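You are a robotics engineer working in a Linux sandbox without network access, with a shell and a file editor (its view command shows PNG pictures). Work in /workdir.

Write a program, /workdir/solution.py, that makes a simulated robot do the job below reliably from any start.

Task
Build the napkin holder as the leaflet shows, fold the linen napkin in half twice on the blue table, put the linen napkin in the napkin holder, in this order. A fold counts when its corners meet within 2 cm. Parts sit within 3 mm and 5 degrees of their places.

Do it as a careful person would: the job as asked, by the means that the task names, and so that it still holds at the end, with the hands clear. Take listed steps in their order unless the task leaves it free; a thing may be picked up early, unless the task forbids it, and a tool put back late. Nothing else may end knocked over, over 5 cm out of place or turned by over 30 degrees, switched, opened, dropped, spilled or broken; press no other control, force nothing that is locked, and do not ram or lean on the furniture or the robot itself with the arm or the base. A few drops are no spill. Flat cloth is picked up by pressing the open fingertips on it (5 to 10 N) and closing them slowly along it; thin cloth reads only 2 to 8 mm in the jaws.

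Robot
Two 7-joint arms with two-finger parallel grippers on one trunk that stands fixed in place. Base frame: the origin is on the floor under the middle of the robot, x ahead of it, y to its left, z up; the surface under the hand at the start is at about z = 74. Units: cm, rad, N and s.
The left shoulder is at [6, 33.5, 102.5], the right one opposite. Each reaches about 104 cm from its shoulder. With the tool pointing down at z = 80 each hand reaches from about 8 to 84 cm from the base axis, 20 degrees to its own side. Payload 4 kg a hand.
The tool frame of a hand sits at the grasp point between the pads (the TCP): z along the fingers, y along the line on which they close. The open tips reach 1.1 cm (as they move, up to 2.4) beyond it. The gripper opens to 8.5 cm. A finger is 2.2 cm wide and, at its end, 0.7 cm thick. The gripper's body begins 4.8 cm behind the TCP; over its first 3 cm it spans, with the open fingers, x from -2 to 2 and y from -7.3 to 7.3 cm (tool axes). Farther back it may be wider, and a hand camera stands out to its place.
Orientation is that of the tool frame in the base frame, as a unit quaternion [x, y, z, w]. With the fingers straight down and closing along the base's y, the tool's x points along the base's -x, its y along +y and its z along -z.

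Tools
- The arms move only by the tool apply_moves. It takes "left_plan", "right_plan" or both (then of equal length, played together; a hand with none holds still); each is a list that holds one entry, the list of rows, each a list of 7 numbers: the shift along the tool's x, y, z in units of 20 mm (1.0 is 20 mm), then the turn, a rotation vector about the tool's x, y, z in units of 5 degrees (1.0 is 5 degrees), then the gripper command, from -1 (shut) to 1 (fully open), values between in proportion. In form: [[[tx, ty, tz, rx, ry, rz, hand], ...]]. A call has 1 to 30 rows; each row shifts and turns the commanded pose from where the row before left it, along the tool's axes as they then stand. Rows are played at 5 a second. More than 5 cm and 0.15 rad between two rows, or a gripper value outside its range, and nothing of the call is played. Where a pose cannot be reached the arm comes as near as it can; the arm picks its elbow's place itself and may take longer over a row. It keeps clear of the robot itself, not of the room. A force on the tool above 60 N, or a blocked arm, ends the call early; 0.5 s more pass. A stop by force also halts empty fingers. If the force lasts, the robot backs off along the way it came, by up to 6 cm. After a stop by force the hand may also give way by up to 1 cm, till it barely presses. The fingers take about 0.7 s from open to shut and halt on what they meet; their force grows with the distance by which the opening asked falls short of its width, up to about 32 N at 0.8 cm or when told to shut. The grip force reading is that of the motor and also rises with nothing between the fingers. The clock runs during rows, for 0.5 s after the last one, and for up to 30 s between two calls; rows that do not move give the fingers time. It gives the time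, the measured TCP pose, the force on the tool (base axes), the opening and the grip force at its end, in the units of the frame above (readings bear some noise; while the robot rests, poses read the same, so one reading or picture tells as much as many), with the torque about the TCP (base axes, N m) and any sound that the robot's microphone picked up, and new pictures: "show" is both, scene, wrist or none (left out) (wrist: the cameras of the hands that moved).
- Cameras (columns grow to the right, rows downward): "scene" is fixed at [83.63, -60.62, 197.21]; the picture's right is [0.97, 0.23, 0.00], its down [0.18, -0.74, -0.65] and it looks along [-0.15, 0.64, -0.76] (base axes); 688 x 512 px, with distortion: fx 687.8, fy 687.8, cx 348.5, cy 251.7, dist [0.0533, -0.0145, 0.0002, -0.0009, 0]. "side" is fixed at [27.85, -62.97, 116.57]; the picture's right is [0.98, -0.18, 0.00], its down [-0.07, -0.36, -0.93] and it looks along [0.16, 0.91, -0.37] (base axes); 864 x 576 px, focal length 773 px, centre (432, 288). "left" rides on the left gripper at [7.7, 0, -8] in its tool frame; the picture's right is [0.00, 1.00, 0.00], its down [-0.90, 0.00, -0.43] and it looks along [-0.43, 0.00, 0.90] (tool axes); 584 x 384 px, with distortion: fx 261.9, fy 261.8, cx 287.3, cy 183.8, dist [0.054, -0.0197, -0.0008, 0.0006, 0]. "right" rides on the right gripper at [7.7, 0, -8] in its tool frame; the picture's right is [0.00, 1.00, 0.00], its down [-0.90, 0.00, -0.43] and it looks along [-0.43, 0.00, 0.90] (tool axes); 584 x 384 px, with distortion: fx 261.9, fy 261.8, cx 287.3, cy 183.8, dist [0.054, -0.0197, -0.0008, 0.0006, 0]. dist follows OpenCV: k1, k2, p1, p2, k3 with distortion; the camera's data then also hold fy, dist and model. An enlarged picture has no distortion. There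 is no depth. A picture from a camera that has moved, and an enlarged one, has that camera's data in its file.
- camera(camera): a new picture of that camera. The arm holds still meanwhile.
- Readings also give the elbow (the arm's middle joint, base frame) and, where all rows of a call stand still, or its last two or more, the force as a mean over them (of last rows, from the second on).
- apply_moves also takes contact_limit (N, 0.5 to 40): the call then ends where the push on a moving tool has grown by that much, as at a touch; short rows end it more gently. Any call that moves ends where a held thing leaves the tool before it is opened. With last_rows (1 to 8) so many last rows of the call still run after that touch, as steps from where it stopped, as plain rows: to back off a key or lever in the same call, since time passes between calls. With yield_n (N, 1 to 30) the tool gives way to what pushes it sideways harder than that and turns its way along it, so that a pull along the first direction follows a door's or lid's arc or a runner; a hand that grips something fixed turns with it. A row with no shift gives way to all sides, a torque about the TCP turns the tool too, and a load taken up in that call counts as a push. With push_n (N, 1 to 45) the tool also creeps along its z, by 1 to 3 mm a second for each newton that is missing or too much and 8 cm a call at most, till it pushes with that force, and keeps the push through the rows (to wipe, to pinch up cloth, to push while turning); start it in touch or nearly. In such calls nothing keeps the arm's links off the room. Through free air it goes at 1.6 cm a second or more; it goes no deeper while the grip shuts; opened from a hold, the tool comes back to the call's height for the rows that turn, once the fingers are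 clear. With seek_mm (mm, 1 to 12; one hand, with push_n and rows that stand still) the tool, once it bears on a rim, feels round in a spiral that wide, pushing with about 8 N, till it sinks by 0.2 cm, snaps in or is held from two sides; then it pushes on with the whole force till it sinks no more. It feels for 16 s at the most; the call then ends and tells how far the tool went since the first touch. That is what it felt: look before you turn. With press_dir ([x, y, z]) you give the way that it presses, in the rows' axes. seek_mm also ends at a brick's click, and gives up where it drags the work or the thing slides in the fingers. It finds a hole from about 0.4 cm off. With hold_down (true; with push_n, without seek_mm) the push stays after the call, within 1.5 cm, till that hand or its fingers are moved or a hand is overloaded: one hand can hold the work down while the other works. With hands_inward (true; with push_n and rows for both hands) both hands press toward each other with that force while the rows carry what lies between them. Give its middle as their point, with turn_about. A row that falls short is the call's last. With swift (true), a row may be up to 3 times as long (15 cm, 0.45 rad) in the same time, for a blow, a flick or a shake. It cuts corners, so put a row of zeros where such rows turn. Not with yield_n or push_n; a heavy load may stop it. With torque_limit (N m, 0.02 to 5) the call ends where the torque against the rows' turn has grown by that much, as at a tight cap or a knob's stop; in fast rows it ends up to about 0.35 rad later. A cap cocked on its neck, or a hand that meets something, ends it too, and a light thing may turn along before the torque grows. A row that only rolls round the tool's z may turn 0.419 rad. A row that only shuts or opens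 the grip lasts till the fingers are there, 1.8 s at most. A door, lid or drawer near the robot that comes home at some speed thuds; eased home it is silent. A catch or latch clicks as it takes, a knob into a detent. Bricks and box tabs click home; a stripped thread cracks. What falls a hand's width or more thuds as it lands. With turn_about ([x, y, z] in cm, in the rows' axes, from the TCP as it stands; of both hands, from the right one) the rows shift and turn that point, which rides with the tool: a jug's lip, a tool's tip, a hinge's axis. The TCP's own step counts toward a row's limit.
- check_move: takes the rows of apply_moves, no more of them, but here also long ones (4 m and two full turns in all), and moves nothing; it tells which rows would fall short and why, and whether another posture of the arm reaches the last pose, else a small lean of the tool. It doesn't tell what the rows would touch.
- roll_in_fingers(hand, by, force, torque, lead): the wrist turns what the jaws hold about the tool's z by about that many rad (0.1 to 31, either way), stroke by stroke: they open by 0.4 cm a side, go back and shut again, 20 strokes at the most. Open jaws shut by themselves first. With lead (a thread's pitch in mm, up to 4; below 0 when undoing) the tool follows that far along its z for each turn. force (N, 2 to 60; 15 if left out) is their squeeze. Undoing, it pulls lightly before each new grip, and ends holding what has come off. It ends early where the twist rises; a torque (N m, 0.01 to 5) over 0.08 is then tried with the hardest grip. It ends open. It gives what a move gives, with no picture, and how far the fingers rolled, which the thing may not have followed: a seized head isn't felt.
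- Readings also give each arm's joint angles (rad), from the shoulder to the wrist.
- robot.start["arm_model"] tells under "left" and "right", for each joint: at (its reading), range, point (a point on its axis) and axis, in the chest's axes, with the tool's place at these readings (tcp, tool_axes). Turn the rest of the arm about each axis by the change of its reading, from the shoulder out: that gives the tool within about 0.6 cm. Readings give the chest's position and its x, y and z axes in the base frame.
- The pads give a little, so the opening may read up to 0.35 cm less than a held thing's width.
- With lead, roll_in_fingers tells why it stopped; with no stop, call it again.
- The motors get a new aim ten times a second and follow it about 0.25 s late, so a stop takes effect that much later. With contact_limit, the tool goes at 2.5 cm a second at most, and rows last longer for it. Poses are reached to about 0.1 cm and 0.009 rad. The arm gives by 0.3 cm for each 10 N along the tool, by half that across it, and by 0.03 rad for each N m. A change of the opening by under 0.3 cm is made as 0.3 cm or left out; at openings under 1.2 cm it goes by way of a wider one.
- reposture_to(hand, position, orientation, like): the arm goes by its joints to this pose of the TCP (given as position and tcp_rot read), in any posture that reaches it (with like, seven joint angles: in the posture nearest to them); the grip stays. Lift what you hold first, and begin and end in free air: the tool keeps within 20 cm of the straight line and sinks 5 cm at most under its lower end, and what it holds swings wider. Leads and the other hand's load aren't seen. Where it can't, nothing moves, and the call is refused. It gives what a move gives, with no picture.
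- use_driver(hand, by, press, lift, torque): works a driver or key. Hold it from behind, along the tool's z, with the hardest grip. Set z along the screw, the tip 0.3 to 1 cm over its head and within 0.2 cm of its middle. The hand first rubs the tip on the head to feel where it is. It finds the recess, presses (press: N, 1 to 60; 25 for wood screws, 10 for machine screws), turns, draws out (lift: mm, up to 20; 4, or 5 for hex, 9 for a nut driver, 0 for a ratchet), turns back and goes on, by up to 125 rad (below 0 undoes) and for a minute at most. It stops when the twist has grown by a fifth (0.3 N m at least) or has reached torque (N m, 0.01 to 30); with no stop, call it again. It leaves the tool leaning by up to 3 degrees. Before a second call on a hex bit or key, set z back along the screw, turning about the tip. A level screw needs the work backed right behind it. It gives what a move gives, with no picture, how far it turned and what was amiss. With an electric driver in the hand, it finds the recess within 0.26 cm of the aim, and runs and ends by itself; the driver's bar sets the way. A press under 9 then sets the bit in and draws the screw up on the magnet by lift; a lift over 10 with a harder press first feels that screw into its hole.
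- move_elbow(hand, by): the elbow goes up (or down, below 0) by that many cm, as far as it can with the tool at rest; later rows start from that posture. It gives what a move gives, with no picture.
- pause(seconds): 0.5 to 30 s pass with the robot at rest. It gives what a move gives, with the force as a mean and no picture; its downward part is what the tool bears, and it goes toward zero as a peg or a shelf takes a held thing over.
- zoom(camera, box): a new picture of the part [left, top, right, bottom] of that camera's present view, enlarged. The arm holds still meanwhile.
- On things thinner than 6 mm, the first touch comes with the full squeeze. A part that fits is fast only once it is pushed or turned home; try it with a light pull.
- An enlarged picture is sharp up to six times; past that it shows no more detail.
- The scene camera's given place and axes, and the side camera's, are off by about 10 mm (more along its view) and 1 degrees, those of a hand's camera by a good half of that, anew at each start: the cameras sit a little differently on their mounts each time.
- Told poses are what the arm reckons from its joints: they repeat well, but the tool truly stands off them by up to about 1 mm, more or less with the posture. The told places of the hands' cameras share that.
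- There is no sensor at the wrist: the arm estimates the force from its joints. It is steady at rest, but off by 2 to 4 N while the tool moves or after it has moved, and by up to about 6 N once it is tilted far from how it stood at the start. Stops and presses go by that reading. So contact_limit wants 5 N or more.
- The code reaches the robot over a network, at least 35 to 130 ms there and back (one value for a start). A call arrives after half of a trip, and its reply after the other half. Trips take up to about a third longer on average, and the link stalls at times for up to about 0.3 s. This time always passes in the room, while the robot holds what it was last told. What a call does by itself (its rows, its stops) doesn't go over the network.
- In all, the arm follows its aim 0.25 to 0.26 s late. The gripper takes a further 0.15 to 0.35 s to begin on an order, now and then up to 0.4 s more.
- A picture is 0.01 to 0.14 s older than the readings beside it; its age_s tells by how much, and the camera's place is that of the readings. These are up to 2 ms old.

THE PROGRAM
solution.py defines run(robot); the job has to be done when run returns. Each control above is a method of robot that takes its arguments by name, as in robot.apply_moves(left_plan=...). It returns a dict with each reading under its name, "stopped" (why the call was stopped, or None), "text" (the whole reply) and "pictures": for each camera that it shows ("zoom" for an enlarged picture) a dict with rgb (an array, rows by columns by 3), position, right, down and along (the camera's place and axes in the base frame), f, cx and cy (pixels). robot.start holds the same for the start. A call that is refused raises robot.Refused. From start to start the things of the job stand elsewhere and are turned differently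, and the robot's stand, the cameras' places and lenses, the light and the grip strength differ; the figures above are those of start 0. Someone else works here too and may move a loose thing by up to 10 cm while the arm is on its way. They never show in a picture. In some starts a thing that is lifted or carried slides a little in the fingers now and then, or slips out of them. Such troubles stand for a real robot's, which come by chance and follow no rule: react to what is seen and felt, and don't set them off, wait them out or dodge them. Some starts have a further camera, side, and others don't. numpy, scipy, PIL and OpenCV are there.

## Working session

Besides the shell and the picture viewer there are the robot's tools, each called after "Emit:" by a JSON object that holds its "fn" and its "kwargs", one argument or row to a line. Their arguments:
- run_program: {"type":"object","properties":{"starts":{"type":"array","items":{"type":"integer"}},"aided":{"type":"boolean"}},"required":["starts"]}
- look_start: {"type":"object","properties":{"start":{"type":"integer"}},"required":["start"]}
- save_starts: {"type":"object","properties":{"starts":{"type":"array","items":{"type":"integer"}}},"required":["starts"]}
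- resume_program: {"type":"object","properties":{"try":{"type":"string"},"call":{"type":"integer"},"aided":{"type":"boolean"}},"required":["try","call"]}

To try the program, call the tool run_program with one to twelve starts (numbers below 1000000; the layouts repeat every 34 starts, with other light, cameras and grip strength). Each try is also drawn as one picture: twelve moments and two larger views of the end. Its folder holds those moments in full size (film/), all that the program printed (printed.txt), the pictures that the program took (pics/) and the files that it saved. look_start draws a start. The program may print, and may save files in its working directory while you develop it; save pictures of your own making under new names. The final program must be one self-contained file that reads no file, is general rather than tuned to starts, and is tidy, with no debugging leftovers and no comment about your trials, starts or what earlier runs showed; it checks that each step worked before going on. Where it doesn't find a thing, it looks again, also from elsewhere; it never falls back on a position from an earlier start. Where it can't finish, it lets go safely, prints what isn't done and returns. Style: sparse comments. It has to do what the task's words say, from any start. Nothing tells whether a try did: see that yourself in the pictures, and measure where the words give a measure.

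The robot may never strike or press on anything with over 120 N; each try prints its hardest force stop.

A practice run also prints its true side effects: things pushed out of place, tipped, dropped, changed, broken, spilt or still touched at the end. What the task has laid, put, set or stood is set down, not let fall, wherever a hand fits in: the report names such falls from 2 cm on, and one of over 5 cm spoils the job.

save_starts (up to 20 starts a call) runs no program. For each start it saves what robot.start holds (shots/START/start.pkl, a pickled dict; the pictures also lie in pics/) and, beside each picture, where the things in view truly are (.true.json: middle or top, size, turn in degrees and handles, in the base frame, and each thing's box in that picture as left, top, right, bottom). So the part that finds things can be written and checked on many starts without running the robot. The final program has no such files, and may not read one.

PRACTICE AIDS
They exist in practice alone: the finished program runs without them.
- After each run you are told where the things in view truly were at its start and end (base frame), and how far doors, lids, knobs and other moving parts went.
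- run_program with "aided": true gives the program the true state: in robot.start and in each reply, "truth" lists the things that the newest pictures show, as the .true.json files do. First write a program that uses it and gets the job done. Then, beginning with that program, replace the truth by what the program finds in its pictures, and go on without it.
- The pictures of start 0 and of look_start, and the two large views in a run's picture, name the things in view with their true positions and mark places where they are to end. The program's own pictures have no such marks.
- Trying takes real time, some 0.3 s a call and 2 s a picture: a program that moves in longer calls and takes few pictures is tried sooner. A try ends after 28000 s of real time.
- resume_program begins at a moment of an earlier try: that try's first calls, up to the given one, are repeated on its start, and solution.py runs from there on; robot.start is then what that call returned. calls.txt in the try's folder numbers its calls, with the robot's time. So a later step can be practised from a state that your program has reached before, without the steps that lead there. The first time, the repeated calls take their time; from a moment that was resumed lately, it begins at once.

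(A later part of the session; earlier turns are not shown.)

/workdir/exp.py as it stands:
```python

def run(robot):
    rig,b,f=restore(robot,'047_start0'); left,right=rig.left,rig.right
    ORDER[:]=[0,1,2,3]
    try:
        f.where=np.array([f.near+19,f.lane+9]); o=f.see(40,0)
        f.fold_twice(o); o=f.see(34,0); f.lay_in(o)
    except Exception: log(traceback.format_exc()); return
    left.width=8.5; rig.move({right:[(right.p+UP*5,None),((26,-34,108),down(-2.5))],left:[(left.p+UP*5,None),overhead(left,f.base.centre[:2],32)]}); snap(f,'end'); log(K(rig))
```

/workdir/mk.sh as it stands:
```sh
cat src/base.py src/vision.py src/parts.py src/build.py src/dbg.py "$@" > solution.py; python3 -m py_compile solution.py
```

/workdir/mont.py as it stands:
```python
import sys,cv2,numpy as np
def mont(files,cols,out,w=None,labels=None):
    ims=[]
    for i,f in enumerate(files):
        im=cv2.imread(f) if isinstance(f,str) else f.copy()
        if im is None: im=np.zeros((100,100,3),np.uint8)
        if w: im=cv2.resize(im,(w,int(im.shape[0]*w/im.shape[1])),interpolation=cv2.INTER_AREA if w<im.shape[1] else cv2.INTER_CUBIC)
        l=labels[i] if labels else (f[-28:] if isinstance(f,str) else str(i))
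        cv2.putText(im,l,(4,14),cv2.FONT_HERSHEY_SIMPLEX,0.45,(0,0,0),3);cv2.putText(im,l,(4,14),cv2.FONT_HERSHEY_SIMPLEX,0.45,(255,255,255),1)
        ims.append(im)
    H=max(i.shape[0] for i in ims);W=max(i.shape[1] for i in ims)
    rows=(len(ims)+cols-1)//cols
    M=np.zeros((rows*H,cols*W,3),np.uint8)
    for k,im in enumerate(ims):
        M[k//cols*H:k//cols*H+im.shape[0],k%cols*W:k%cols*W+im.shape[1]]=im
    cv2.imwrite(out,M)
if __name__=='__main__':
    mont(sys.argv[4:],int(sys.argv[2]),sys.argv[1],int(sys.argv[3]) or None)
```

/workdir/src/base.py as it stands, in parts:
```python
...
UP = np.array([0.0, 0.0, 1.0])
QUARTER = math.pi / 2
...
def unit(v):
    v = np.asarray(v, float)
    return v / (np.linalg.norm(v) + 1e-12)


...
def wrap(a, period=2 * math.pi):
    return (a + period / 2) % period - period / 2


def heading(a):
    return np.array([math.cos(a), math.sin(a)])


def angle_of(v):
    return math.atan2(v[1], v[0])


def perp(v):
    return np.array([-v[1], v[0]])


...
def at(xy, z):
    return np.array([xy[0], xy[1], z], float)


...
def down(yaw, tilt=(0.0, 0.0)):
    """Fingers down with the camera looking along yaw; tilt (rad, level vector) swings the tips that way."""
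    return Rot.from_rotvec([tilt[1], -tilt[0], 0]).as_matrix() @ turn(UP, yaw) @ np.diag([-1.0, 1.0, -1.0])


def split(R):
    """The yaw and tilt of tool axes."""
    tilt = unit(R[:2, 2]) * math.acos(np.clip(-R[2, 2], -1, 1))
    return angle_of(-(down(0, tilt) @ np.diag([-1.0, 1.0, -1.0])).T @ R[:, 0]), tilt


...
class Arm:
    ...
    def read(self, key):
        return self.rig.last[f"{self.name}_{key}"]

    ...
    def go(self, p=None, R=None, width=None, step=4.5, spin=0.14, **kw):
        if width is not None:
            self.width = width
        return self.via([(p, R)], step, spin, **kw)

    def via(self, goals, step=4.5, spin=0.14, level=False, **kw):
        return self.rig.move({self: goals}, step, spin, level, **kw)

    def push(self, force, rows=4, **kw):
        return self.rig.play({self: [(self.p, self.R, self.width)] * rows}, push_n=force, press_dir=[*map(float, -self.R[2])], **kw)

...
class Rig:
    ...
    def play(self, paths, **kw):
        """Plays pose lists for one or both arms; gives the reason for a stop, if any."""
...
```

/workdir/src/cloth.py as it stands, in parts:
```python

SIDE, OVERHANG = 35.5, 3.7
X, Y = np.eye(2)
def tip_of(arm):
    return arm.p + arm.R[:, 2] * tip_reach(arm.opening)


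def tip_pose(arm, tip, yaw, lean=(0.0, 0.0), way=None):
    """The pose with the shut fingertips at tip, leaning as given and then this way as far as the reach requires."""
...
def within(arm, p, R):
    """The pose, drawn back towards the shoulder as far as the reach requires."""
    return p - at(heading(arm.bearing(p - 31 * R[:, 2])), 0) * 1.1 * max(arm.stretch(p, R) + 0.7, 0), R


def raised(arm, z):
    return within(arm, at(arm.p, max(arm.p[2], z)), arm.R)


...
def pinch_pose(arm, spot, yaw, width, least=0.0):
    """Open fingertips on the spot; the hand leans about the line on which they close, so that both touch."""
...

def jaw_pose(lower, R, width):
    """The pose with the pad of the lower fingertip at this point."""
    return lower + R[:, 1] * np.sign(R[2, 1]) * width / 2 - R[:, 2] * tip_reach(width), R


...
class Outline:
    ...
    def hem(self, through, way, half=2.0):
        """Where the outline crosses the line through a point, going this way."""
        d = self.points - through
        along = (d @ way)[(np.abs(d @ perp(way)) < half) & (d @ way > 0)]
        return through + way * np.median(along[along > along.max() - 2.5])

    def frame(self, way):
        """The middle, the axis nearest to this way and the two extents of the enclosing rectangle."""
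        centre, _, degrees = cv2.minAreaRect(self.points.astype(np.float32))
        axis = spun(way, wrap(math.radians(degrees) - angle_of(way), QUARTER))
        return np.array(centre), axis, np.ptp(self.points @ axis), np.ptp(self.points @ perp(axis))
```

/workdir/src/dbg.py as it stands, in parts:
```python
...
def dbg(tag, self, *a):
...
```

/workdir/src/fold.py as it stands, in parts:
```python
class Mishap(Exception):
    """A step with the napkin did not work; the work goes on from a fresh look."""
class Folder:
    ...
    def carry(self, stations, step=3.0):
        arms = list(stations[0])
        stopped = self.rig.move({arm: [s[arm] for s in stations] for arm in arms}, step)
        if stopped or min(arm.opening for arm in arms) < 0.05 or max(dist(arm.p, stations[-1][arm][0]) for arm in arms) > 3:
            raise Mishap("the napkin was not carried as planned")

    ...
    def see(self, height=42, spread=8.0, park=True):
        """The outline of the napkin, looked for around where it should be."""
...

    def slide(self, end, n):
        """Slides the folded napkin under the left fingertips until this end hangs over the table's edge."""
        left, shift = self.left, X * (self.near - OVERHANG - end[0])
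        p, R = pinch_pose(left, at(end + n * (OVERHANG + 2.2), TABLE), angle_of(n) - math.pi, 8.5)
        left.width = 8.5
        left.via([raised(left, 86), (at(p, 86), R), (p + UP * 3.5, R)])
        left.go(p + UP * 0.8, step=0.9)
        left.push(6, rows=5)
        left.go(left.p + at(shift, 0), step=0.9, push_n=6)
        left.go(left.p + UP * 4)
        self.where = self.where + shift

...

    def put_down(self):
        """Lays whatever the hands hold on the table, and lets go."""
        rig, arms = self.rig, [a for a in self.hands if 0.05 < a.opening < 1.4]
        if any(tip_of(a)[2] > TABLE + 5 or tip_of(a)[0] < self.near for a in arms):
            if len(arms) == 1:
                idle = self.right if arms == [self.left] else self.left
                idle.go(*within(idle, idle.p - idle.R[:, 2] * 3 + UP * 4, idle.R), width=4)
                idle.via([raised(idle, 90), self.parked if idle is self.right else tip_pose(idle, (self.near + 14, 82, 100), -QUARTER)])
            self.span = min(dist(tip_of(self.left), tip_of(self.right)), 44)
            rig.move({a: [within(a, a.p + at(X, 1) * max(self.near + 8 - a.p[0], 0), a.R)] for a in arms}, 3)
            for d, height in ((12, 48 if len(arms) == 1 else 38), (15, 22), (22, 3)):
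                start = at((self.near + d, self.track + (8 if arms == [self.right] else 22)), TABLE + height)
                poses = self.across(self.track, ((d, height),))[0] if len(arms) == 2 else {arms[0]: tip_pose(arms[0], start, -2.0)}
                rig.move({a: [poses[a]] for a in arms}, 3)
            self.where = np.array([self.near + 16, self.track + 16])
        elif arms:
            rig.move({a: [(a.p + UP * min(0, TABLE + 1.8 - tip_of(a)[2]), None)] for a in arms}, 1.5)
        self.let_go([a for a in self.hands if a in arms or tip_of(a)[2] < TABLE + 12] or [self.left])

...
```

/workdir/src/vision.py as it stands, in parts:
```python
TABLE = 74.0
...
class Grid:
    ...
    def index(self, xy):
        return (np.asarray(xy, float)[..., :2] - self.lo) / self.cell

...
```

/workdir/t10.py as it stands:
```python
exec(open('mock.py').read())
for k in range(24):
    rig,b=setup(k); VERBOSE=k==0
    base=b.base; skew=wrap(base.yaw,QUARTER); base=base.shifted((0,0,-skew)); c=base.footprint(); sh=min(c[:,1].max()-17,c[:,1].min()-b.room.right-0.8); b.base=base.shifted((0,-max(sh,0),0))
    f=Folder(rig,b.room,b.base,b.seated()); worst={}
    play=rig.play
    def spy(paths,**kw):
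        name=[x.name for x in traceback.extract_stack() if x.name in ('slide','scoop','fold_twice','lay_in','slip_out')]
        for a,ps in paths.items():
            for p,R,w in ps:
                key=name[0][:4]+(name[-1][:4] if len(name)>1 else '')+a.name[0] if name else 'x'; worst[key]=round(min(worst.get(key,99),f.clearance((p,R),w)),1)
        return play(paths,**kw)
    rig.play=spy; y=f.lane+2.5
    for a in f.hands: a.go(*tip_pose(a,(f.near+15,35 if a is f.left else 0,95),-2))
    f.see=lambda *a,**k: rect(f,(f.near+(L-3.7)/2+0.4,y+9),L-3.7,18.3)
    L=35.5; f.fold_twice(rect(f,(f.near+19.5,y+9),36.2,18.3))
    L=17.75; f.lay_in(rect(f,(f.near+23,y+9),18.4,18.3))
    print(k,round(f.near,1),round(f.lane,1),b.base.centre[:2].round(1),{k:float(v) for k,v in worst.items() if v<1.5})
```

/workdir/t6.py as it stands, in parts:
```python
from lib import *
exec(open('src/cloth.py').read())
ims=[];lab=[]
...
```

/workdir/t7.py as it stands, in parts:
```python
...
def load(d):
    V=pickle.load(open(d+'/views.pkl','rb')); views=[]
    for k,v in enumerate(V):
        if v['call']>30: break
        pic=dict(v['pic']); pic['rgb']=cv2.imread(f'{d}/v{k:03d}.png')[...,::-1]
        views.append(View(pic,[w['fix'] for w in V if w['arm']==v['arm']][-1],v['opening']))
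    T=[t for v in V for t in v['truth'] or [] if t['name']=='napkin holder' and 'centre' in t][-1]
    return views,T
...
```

View /workdir/v/m.png

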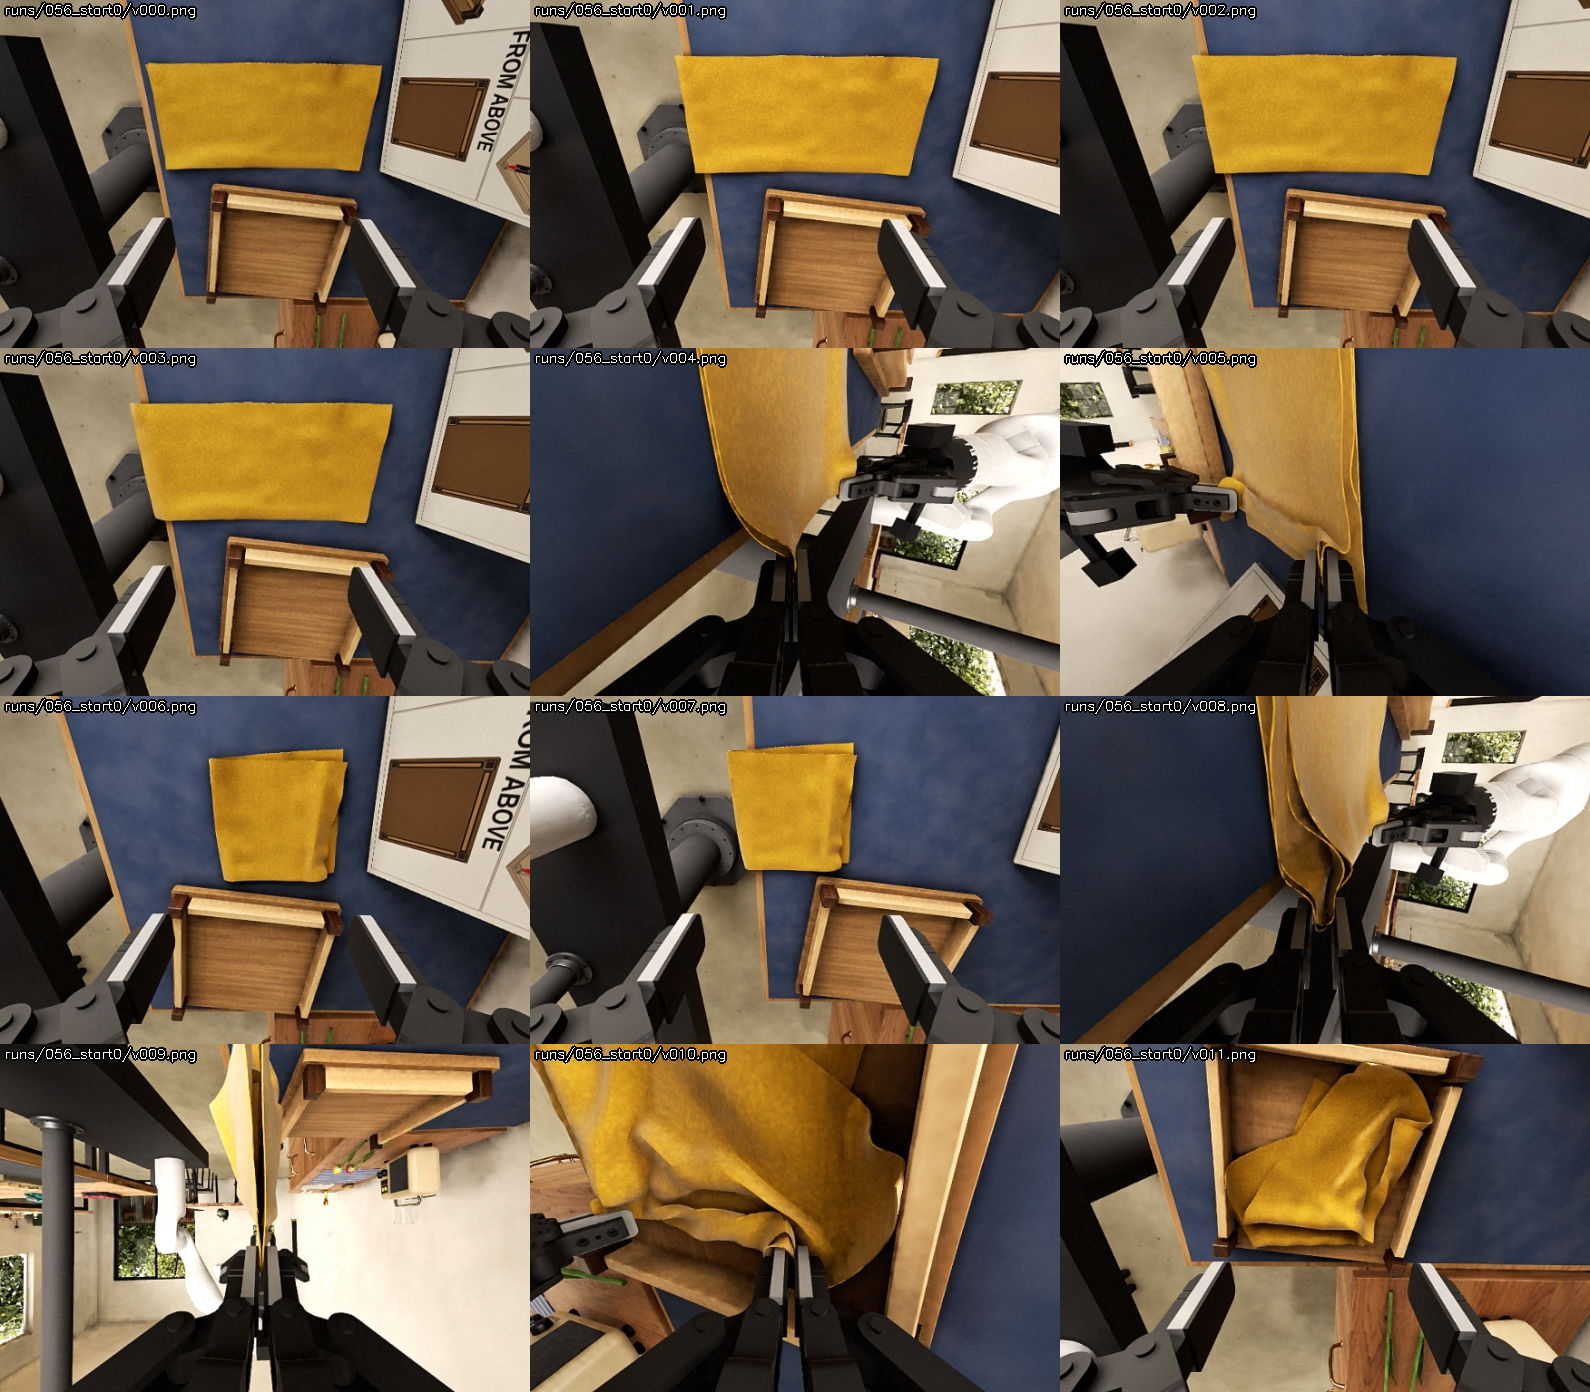

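```bash
cd /workdir && python3 - <<'E'
s=open('src/cloth.py').read()
s=s.replace("SIDE, OVERHANG = 35.5, 3.7","SIDE, BESIDE_EDGE = 35.5, 2.9")
s=s.replace('''def jaw_pose(lower, R, width):
    """The pose with the pad of the lower fingertip at this point."""
    return lower + R[:, 1] * np.sign(R[2, 1]) * width / 2''','''def jaw_pose(point, R, width, finger=1):
    """The pose with the pad of the lower (1) or the upper (-1) fingertip at this point."""
    return point + R[:, 1] * np.sign(R[2, 1]) * finger * width / 2''')
open('src/cloth.py','w').write(s)
s=open('src/fold.py').read()
a,b=s.index("    def slide"),s.index("    def put_down")
new='''    def slide(self, spot, n):
        """Slides the folded napkin under the left fingertips, until this spot of it is next to the table's edge."""
        left, shift = self.left, X * (self.near + 2 - spot[0])
        p, R = pinch_pose(left, at(spot, TABLE), angle_of(n) - math.pi, 8.5)
        left.width = 8.5
        left.via([raised(left, 86), (at(p, 86), R), (p + UP * 3.5, R)])
        left.go(p + UP * 0.6, step=0.9)
        left.push(9, rows=5)
        shares = np.r_[0, 0, 0, np.linspace(0, 1, 4 + int(abs(shift[0]) / 1.2)), 1]
        self.rig.play({left: [(left.p + at(shift, 0) * t, left.R, 8.5) for t in shares]}, push_n=9)
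        left.go(left.p + UP * 4)
        self.where = self.where + shift

    def take_end(self, outline, length, overhang, depth):
        """Takes the folded napkin's near end by its faces, in both hands; gives its near and its far left corner."""
        middle, n, extent, _ = outline.frame(X)
        end = middle - n * length / 2
        for _ in range(3):
            self.slide(end + n * (overhang + 2), n)
            outline = self.see(36, 0)
            stations = [np.array([self.near + d, outline.centre[1]]) for d in (2.5, length - overhang - 3)]
            a, b = (outline.hem(station, Y, 1.5) - Y * 0.2 for station in stations)
            n = unit(b - a) if length > 30 else outline.frame(X)[1]
            far = outline.hem(b - perp(n) * 3.5, n, 2.5) + perp(n) * 3.5 - n * (extent - length) / 2
            corner = np.array([far[0] - n[0] * length, a[1] - n[1] * (2.5 + overhang)])
            width = a[1] - outline.hem(stations[0], -Y, 1.5)[1] - 0.1
            end = corner - perp(n) * width / 2
            dbg('corner', self, corner, far, round(width, 2), round(self.near - corner[0], 2))
            if self.near - max(corner[0], end[0]) > overhang - 0.6:
                break
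        deep = self.near - BESIDE_EDGE - corner[0]
        if not overhang - 1 < deep + BESIDE_EDGE < overhang + 2:
            raise Mishap("the napkin does not hang over the edge as planned")
        # The open side droops, so the left fingers get less of it.
        self.holds = {self.left: (deep - 0.9, depth), self.right: (deep - n[1] * width, width - depth)}
        self.scoop(corner[1] - depth, corner[1] - width + depth)
        dbg('took', self)
        if min(arm.opening for arm in self.hands) < 0.1:
            raise Mishap("a hand missed the napkin's end")
        return corner, far

    def scoop(self, left_y, right_y):
        """Brings a finger of each hand up under the overhang, and shuts the hands with all layers flat between the pads."""
        hands = {self.left: (left_y, 1, -math.pi, 1.2, 7.5), self.right: (right_y, -1, 0, 0.95, 6.5)}

        def pose(arm, back, height, lean, width):
            y, side, yaw, flat, _ = hands[arm]
            return jaw_pose(np.array([self.near - BESIDE_EDGE, y + side * back, TABLE + height]), down(yaw, -Y * side * min(lean, flat)), width)

        def move(stations, *pace, **kw):
            return self.rig.move({a: [pose(a, *station, a.width) for station in stations] for a in hands}, *pace, **kw)
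        for arm in hands:
            arm.width = hands[arm][-1]
        move([(5.5, 14, 0.9), (5.5, 1, 0.9)])
        if move([(5.5, -5.2, 0.9), (0, -5.2, 0.9), (0, -3.5, 0.9)], 1.0, contact_limit=12):
            raise Mishap("the hands did not get under the napkin's end")
        move([(0, -1, 0.9), (0, 1.2, 1.2)], 0.8, 0.08)
        shares = np.clip(1 - np.arange(13) / 9, 0, 1)
        self.rig.play({a: [(*pose(a, 0, 1.2, 1.2, a.width * now), a.width * then) for now, then in zip(shares, shares[1:])] for a in hands})

    def turned(self, corner, yaw, share, leans, lift=0.0):
        """Both hands with the held end's left corner at this point, that share of the way through turning it over."""
        n, roll = heading(yaw), math.pi * share
        tips = {a: corner + at(n * math.cos(roll), -math.sin(roll)) * deep - at(perp(n) * side, 0) for a, (deep, side) in self.holds.items()}
        return {self.left: tip_pose(self.left, tips[self.left], yaw - math.pi + 0.98 * roll, -perp(n) * leans[0]),
                self.right: tip_pose(self.right, tips[self.right] + UP * lift, yaw - roll, perp(n) * leans[1], n)}

    def open_jaws(self, arms, width, finger):
        """Opens the hands while their lower (1) or upper (-1) fingertips stay where they are."""
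        widths = np.r_[0.3, np.arange(0.6, width, 0.55), [width] * 3]
        self.rig.play({a: [(*jaw_pose(tip_of(a), a.R, w, finger), ahead if finger < 0 else w) for w, ahead in zip(widths, widths[1:])] for a in arms})

    def fold_twice(self, outline):
        left, right = self.hands
        corner, far = self.take_end(outline, SIDE, 4.1, 2.1)
        n = unit(far - corner)
        path = ((0.14, 6.5, 0.25), (0.4, 12, 0.5), (0.62, 11.5, 0.7), (0.82, 7.5, 0.87), (0.95, 3.2, 0.97), (1, 1.1, 1))
        self.carry([self.turned(at(corner + (far - n * 0.3 - corner) * t, TABLE + h), angle_of(n), share, (1.2 - 0.25 * t, 0.95 - 0.75 * t), 0.5)
                    for t, h, share in path], 2.0)
        dbg('took', self)
        # The left hand keeps the corners in place while the right one lets go.
        self.open_jaws([right], 3.2, -1)
        right.via([within(right, right.p - right.R[:, 2] * 5, right.R), within(right, right.p + UP * 12 - at(n + perp(n), 0) * 5, right.R)], step=1.5)
        dbg('took', self)
        self.open_jaws([left], 2, 1)
        left.via([(left.p + at(perp(n) * 3.5, 0.1), None), within(left, left.p + at(perp(n) * 5, 9), left.R)], step=1.2)
        self.where = far - (n + perp(n)) * SIDE / 4

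    def lay_in(self, outline):
        """Takes the folded napkin by its last fold and trails it over the holder's side onto the base."""
        length = outline.frame(X)[2] - 0.6
        corner, _ = self.take_end(outline, length, 5.8, 2.7)
        yaw = wrap(self.base.yaw, QUARTER)
        n = heading(yaw)
        side = self.base.centre[:2] + perp(n) * SIDE / 4
        self.carry([self.turned(at(corner + X * d, TABLE + h), 0, share, (1.1, 0.9)) for d, h, share in ((3, 9, 0.25), (9, 26, 0.5))], 2.5)
        dbg('took', self)
        path = ((-17.5, 26, 0.5, 0.9), (-17.5, 19.5, 0.5, 0.9), (-11, 17.5, 0.55, 0.9), (-4, 12.5, 0.75, 0.8), (2.5, 8, 0.9, 0.55), (length / 2 + 0.5, 3.4, 1, 0.3))
        self.carry([self.turned(at(side + n * d, TABLE + h), yaw, share, (lean, lean)) for d, h, share, lean in path], 2.5)
        dbg('took', self)
        self.open_jaws(self.hands, 3.2, -1)
        self.rig.move({a: [within(a, a.p + UP * z, a.R) for z in (5, 12)] for a in self.hands}, 1.5)

'''
s=s[:a]+new+s[b:]
open('src/fold.py','w').write(s)
s=open('t10.py').read()
s=s.replace("'slip_out')","'open_jaws')").replace("f.near+(L-3.7)/2+0.4,y+9),L-3.7,18.3)","f.near+(L-(4.1 if L>20 else 5.8))/2+0.4,y+9),L-(4.1 if L>20 else 5.8),18.3)")
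open('t10.py','w').write(s)
E
sh mk.sh src/cloth.py src/fold.py res.py exp.py && python3 t10.py 2>&1 | cut -c1-170 | sed -n '1,14p;24,30p'
```

```text
0 34.5 21.9 [56.6  5. ] {'foldr': 1.0, 'foldopenr': 0.8, 'lay_l': 1.1, 'lay_r': 0.9, 'lay_openl': 0.4, 'lay_openr': 0.4}
1 34.5 22.2 [53.2  5.3] {'foldr': 0.9, 'foldopenr': 0.5, 'lay_l': 1.1, 'lay_r': 0.9, 'lay_openl': 0.4, 'lay_openr': 0.4}
2 34.5 22.2 [53.   5.3] {'foldr': 0.9, 'foldopenr': 0.5, 'lay_l': 1.1, 'lay_r': 0.9, 'lay_openl': 0.4, 'lay_openr': 0.4}
3 29.5 22.2 [49.5  5.3] {'foldr': 1.3, 'foldopenr': 0.7, 'lay_l': 1.1, 'lay_r': 0.9, 'lay_openl': 0.4, 'lay_openr': 0.4}
4 29.5 22.2 [47.9  5.3] {'foldr': 1.3, 'foldopenr': 0.5, 'lay_l': 1.4, 'lay_r': 0.9, 'lay_openl': 0.4, 'lay_openr': 0.4}
5 34.5 20.0 [55.2  3.1] {'foldr': 1.2, 'foldopenr': 1.0, 'lay_l': 1.1, 'lay_r': 1.4, 'lay_openl': 0.4, 'lay_openr': 0.4}
6 34.5 22.2 [52.5  5.3] {'foldr': 1.3, 'foldopenr': 0.5, 'lay_l': 1.4, 'lay_r': 0.9, 'lay_openl': 0.4, 'lay_openr': 0.4}
7 24.5 27.0 [43.5 10.1] {'foldr': 1.2, 'foldopenr': 0.5, 'lay_l': 1.1, 'lay_r': 1.4, 'lay_openl': 0.4, 'lay_openr': 0.4}
8 34.5 22.2 [55.9  5.3] {'foldr': 0.9, 'foldopenr': 0.7, 'lay_l': 1.1, 'lay_r': 1.4, 'lay_openl': 0.4, 'lay_openr': 0.4}
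9 34.5 20.0 [53.6  3.1] {'foldr': 1.2, 'foldopenr': 0.6, 'lay_l': 1.1, 'lay_r': 0.9, 'lay_openl': 0.4, 'lay_openr': 0.4}
10 29.5 24.7 [45.4  5.3] {'lay_l': 1.1, 'lay_r': 1.4, 'lay_openl': 0.4, 'lay_openr': 0.4}
11 34.5 29.8 [51.3 10.4] {'foldr': 1.3, 'foldopenr': 1.2, 'lay_l': 1.1, 'lay_r': 1.4, 'lay_openl': 0.4, 'lay_openr': 0.4}
12 34.5 21.9 [56.6  5. ] {'foldr': 1.0, 'foldopenr': 0.8, 'lay_l': 1.1, 'lay_r': 0.9, 'lay_openl': 0.4, 'lay_openr': 0.4}
13 34.5 22.2 [53.1  5.3] {'foldr': 0.9, 'foldopenr': 0.5, 'lay_l': 1.1, 'lay_r': 0.9, 'lay_openl': 0.4, 'lay_openr': 0.4}
23 34.5 26.4 [54.8  9.5] {'foldopenr': 1.3, 'lay_l': 1.4, 'lay_r': 0.9, 'lay_openl': 0.4, 'lay_openr': 0.4}
```

Emit:
{"fn": "resume_program", "kwargs": {
  "try": "047_start0",
  "call": 219,
  "aided": true
}}

```text
start 0: the program ran to its end; ended at 547 s after 47 calls; force stops 1, the hardest at 60 N; side effects: none; picture: runs/057_start0/film.png
truly, at the start (base frame, cm): napkin holder middle [56.6, 6.3, 74.9], turned -6.0 degrees; corner post middle [38.2, 51.1, 76.4], turned 84.0 degrees; corner post middle [47.1, 35.6, 76.4], turned -125.0 degrees; corner post middle [53.5, 60.1, 76.4], turned 125.0 degrees; corner post middle [42.2, 47.5, 76.4], turned -111.0 degrees; side slat middle [56.8, 28.4, 75.8], turned -163.0 degrees; side slat middle [47.7, 41.4, 75.8], turned 179.0 degrees; side slat middle [65.4, 47.4, 75.8], turned -89.0 degrees; linen napkin middle [57.0, 71.2, 76.2], its own corners [[57.9, 68.5, 74.6], [64.5, 63.5, 74.9], [65.4, 71.6, 77.6], [42.3, 77.5, 74.2]], 24% lying open; blue table top [68.5, 49.0, 74.0], turned 180.0 degrees; napkin holder top [56.6, 6.3, 75.8], turned -6.0 degrees
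truly, at the end (base frame, cm): napkin holder middle [56.2, 6.6, 74.9], turned -7.0 degrees; corner post middle [42.6, -4.0, 77.0], turned 83.0 degrees; corner post middle [69.9, 17.1, 77.0], turned -97.0 degrees; corner post middle [66.8, -7.1, 77.0], turned 83.0 degrees; corner post middle [45.6, 20.2, 77.0], turned -97.0 degrees; side slat middle [68.3, 5.0, 76.7], turned -97.0 degrees; side slat middle [57.7, 18.6, 76.7], turned 173.0 degrees; side slat middle [44.1, 8.1, 76.7], turned -97.0 degrees; linen napkin middle [59.4, 9.8, 76.7], its own corners [[64.9, 17.1, 77.2], [65.1, 16.3, 75.9], [64.2, 17.0, 78.8], [63.9, 17.2, 78.5]], 16% lying open; blue table top [68.5, 49.0, 74.0], turned 180.0 degrees; napkin holder top [56.2, 6.6, 75.8], turned -7.0 degrees
truly, parts that move: radio volume knob turns from 0 (shut) to 270 (open) degrees: 0 at the start, 0 to 0 on the way, 0 at the end
```

```bash
cd /workdir; cut -c1-300 runs/057_start0/log.txt; python3 mont.py v/m.png 3 530 runs/057_start0/v*.png
```

```text
[424s c2 v0] seen area 0.512 M [53.8  33.94] a -0.01 size 36.33 18.60 hidden 0 F1 near [0.5 0.2 0. ] far [0.5 0.3 0. ] z [74.1 74.1 74.1 74.1]
[439s c9 v1] seen area 0.441 M [50.88 33.94] a -0.01 size 31.54 18.28 hidden 91 F1 near [-0.5  0.3  1.1] far [0.5 0.2 0. ] z [72.4 71.3 74.1 74.1]
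[439s c9 v1] corner [30.8  42.79] [66.3  42.58] 17.7 3.7
[456s c14 v2] took w 0.21 0.21 tips [31.52 40.68 75.14] [31.63 27.18 75.24] K [[31.6,42.8,76.0],[30.9,42.3,75.7],[65.8,42.3,74.1],[66.3,42.5,74.1]] top 76.2
[464s c17 v3] took w 0.21 0.23 tips [66.02 40.55 75.04] [64.97 27.22 75.7 ] K [[65.6,42.5,76.3],[66.9,41.9,76.0],[65.8,42.3,74.1],[66.4,42.6,74.1]] top 77.4
[470s c20 v4] took w 0.21 3.19 tips [66.05 40.76 75.05] [60.18 20.26 87.2 ] K [[65.6,42.7,76.3],[66.9,42.1,76.1],[65.8,42.4,74.1],[66.4,42.7,74.1]] top 76.3
[480s c24 v5] seen area 0.263 M [58.23 33.81] a 0.01 size 18.61 18.71 hidden 0 F2 max 1.5 x [-0.2  0.7 -0.5  0.1] y [ 0.5 -0.1 -0.3 -0. ] z [74.4 75.  74.1 74.1] top 75.6
[496s c31 v6] seen area 0.163 M [41.05 33.87] a 0.00 size 11.70 18.26 hidden 92 F2 max 1.3 x [-0.1  0.5 -0.4  0.2] y [ 0.5 -0.  -0.4 -0. ] z [74.5 75.  74.1 74.1] top 75.1
[496s c31 v6] corner [28.24 42.75] [46.26 42.75] 17.7 6.26
[514s c36 v7] took w 0.44 0.27 tips [31.49 39.59 75.15] [31.61 28.12 75.32] K [[45.8,43.2,74.4],[46.3,42.7,74.9],[45.5,42.4,74.1],[46.1,42.7,74.1]] top 77.3
[518s c38 v8] took w 0.36 0.27 tips [37.23 39.74 97.53] [37.12 28.12 96.53] K [[37.8,42.5,81.9],[38.4,42.0,81.9],[35.4,42.3,82.0],[36.4,42.4,81.4]] top 99.2
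[534s c42 v9] took w 0.63 0.57 tips [64.19 11.42 77.73] [61.19  0.34 77.56] K [[64.0,17.2,78.5],[64.9,16.8,76.1],[63.1,17.0,79.5],[62.9,17.5,79.3]] top 80.7
   STOP stopped in row 3 (right hand): the force on the tool passed its limit at 60 N (the readings are from after the stop); the commanded pose is now the measured one
[547s c47 v10] end w 8.53 3.15 tips [56.23  7.04 96.92] [ 26.   -34.05 105.73] j7 -2.03 0.47 K [[64.9,17.1,77.2],[65.1,16.3,75.9],[64.2,17.0,78.8],[63.9,17.2,78.5]] top 79.5
F2 max 3.1 x [ 0.4  0.6 -0.3 -0.6] y [ 0.2 -0.6  0.1  0.3] z [77.2 75.9 78.8 78.5] top 79.5
```

View /workdir/v/m.png

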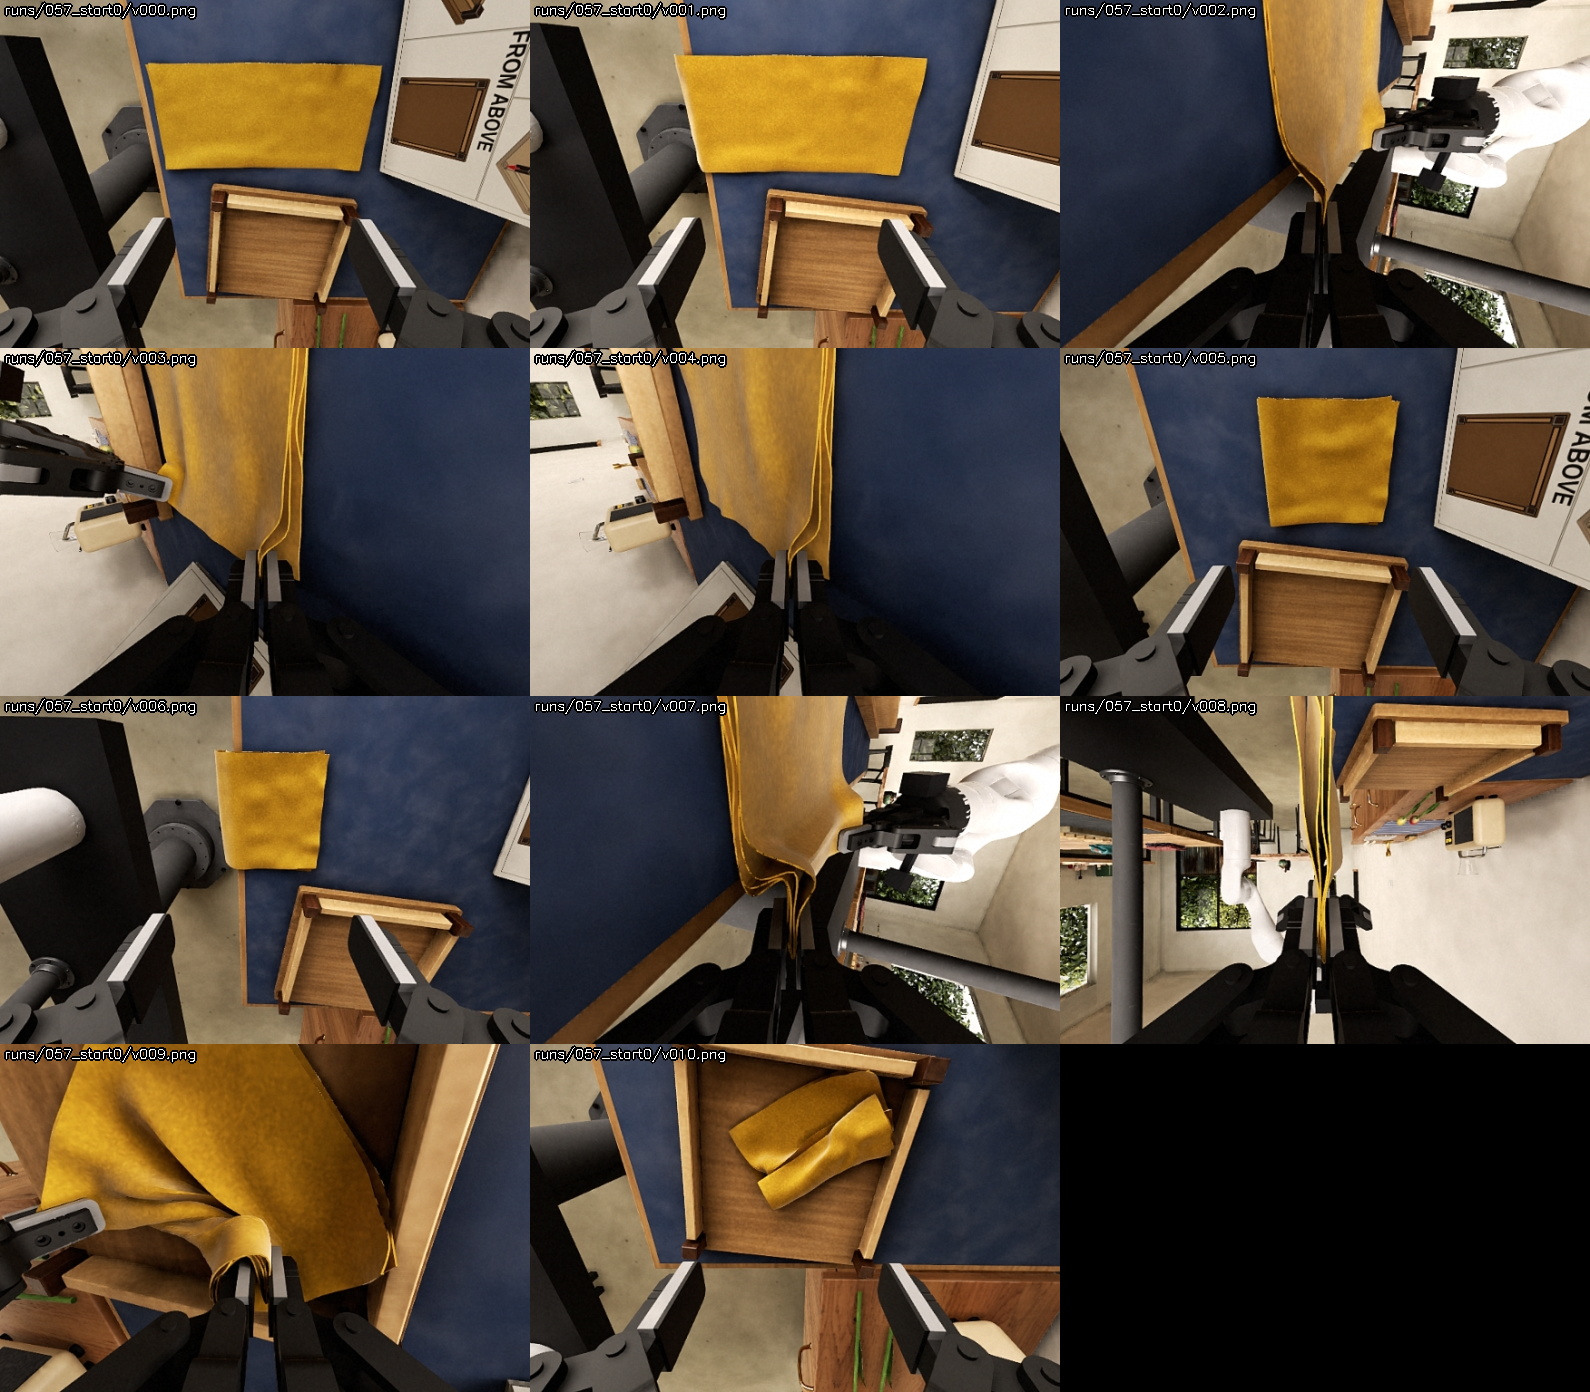

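```bash
cd /workdir && tail -13 runs/057_start0/calls.txt; cat runs/057_start0/printed.txt | tail; python3 - <<'E'
import pickle,numpy as np
exec(open('src/base.py').read())
V=pickle.load(open('runs/057_start0/views.pkl','rb'))
for v in V[-3:]: print(v['p'],split(v['R']))
E
ls runs/057_start0/film; python3 mont.py v/m.png 2 700 $(ls runs/057_start0/film/*.png | tail -4)
```

```text
254 513.9 s apply_moves
255 514.0 s camera
256 517.5 s apply_moves
257 517.6 s camera
258 523.3 s apply_moves
259 528.9 s apply_moves
260 534.4 s apply_moves
261 534.5 s camera
262 535.6 s apply_moves
263 538.1 s apply_moves
264 542.7 s apply_moves
265 547.1 s apply_moves
266 547.3 s camera
[37.23 41.93 98.64] (-1.6040158629026586, array([ 1.02870656e-03, -1.10341638e+00]))
[64.24 12.18 80.07] (-0.17031878523941346, array([-0.02064729, -0.31271124]))
[56.23  7.04 97.96] (-1.573625179222429, array([0.00283285, 0.00282484]))
00_423s.png
01_423s.png
02_451s.png
03_451s.png
04_480s.png
05_480s.png
06_509s.png
07_509s.png
08_536s.png
09_536s.png
10_547s.png
11_547s.png
```

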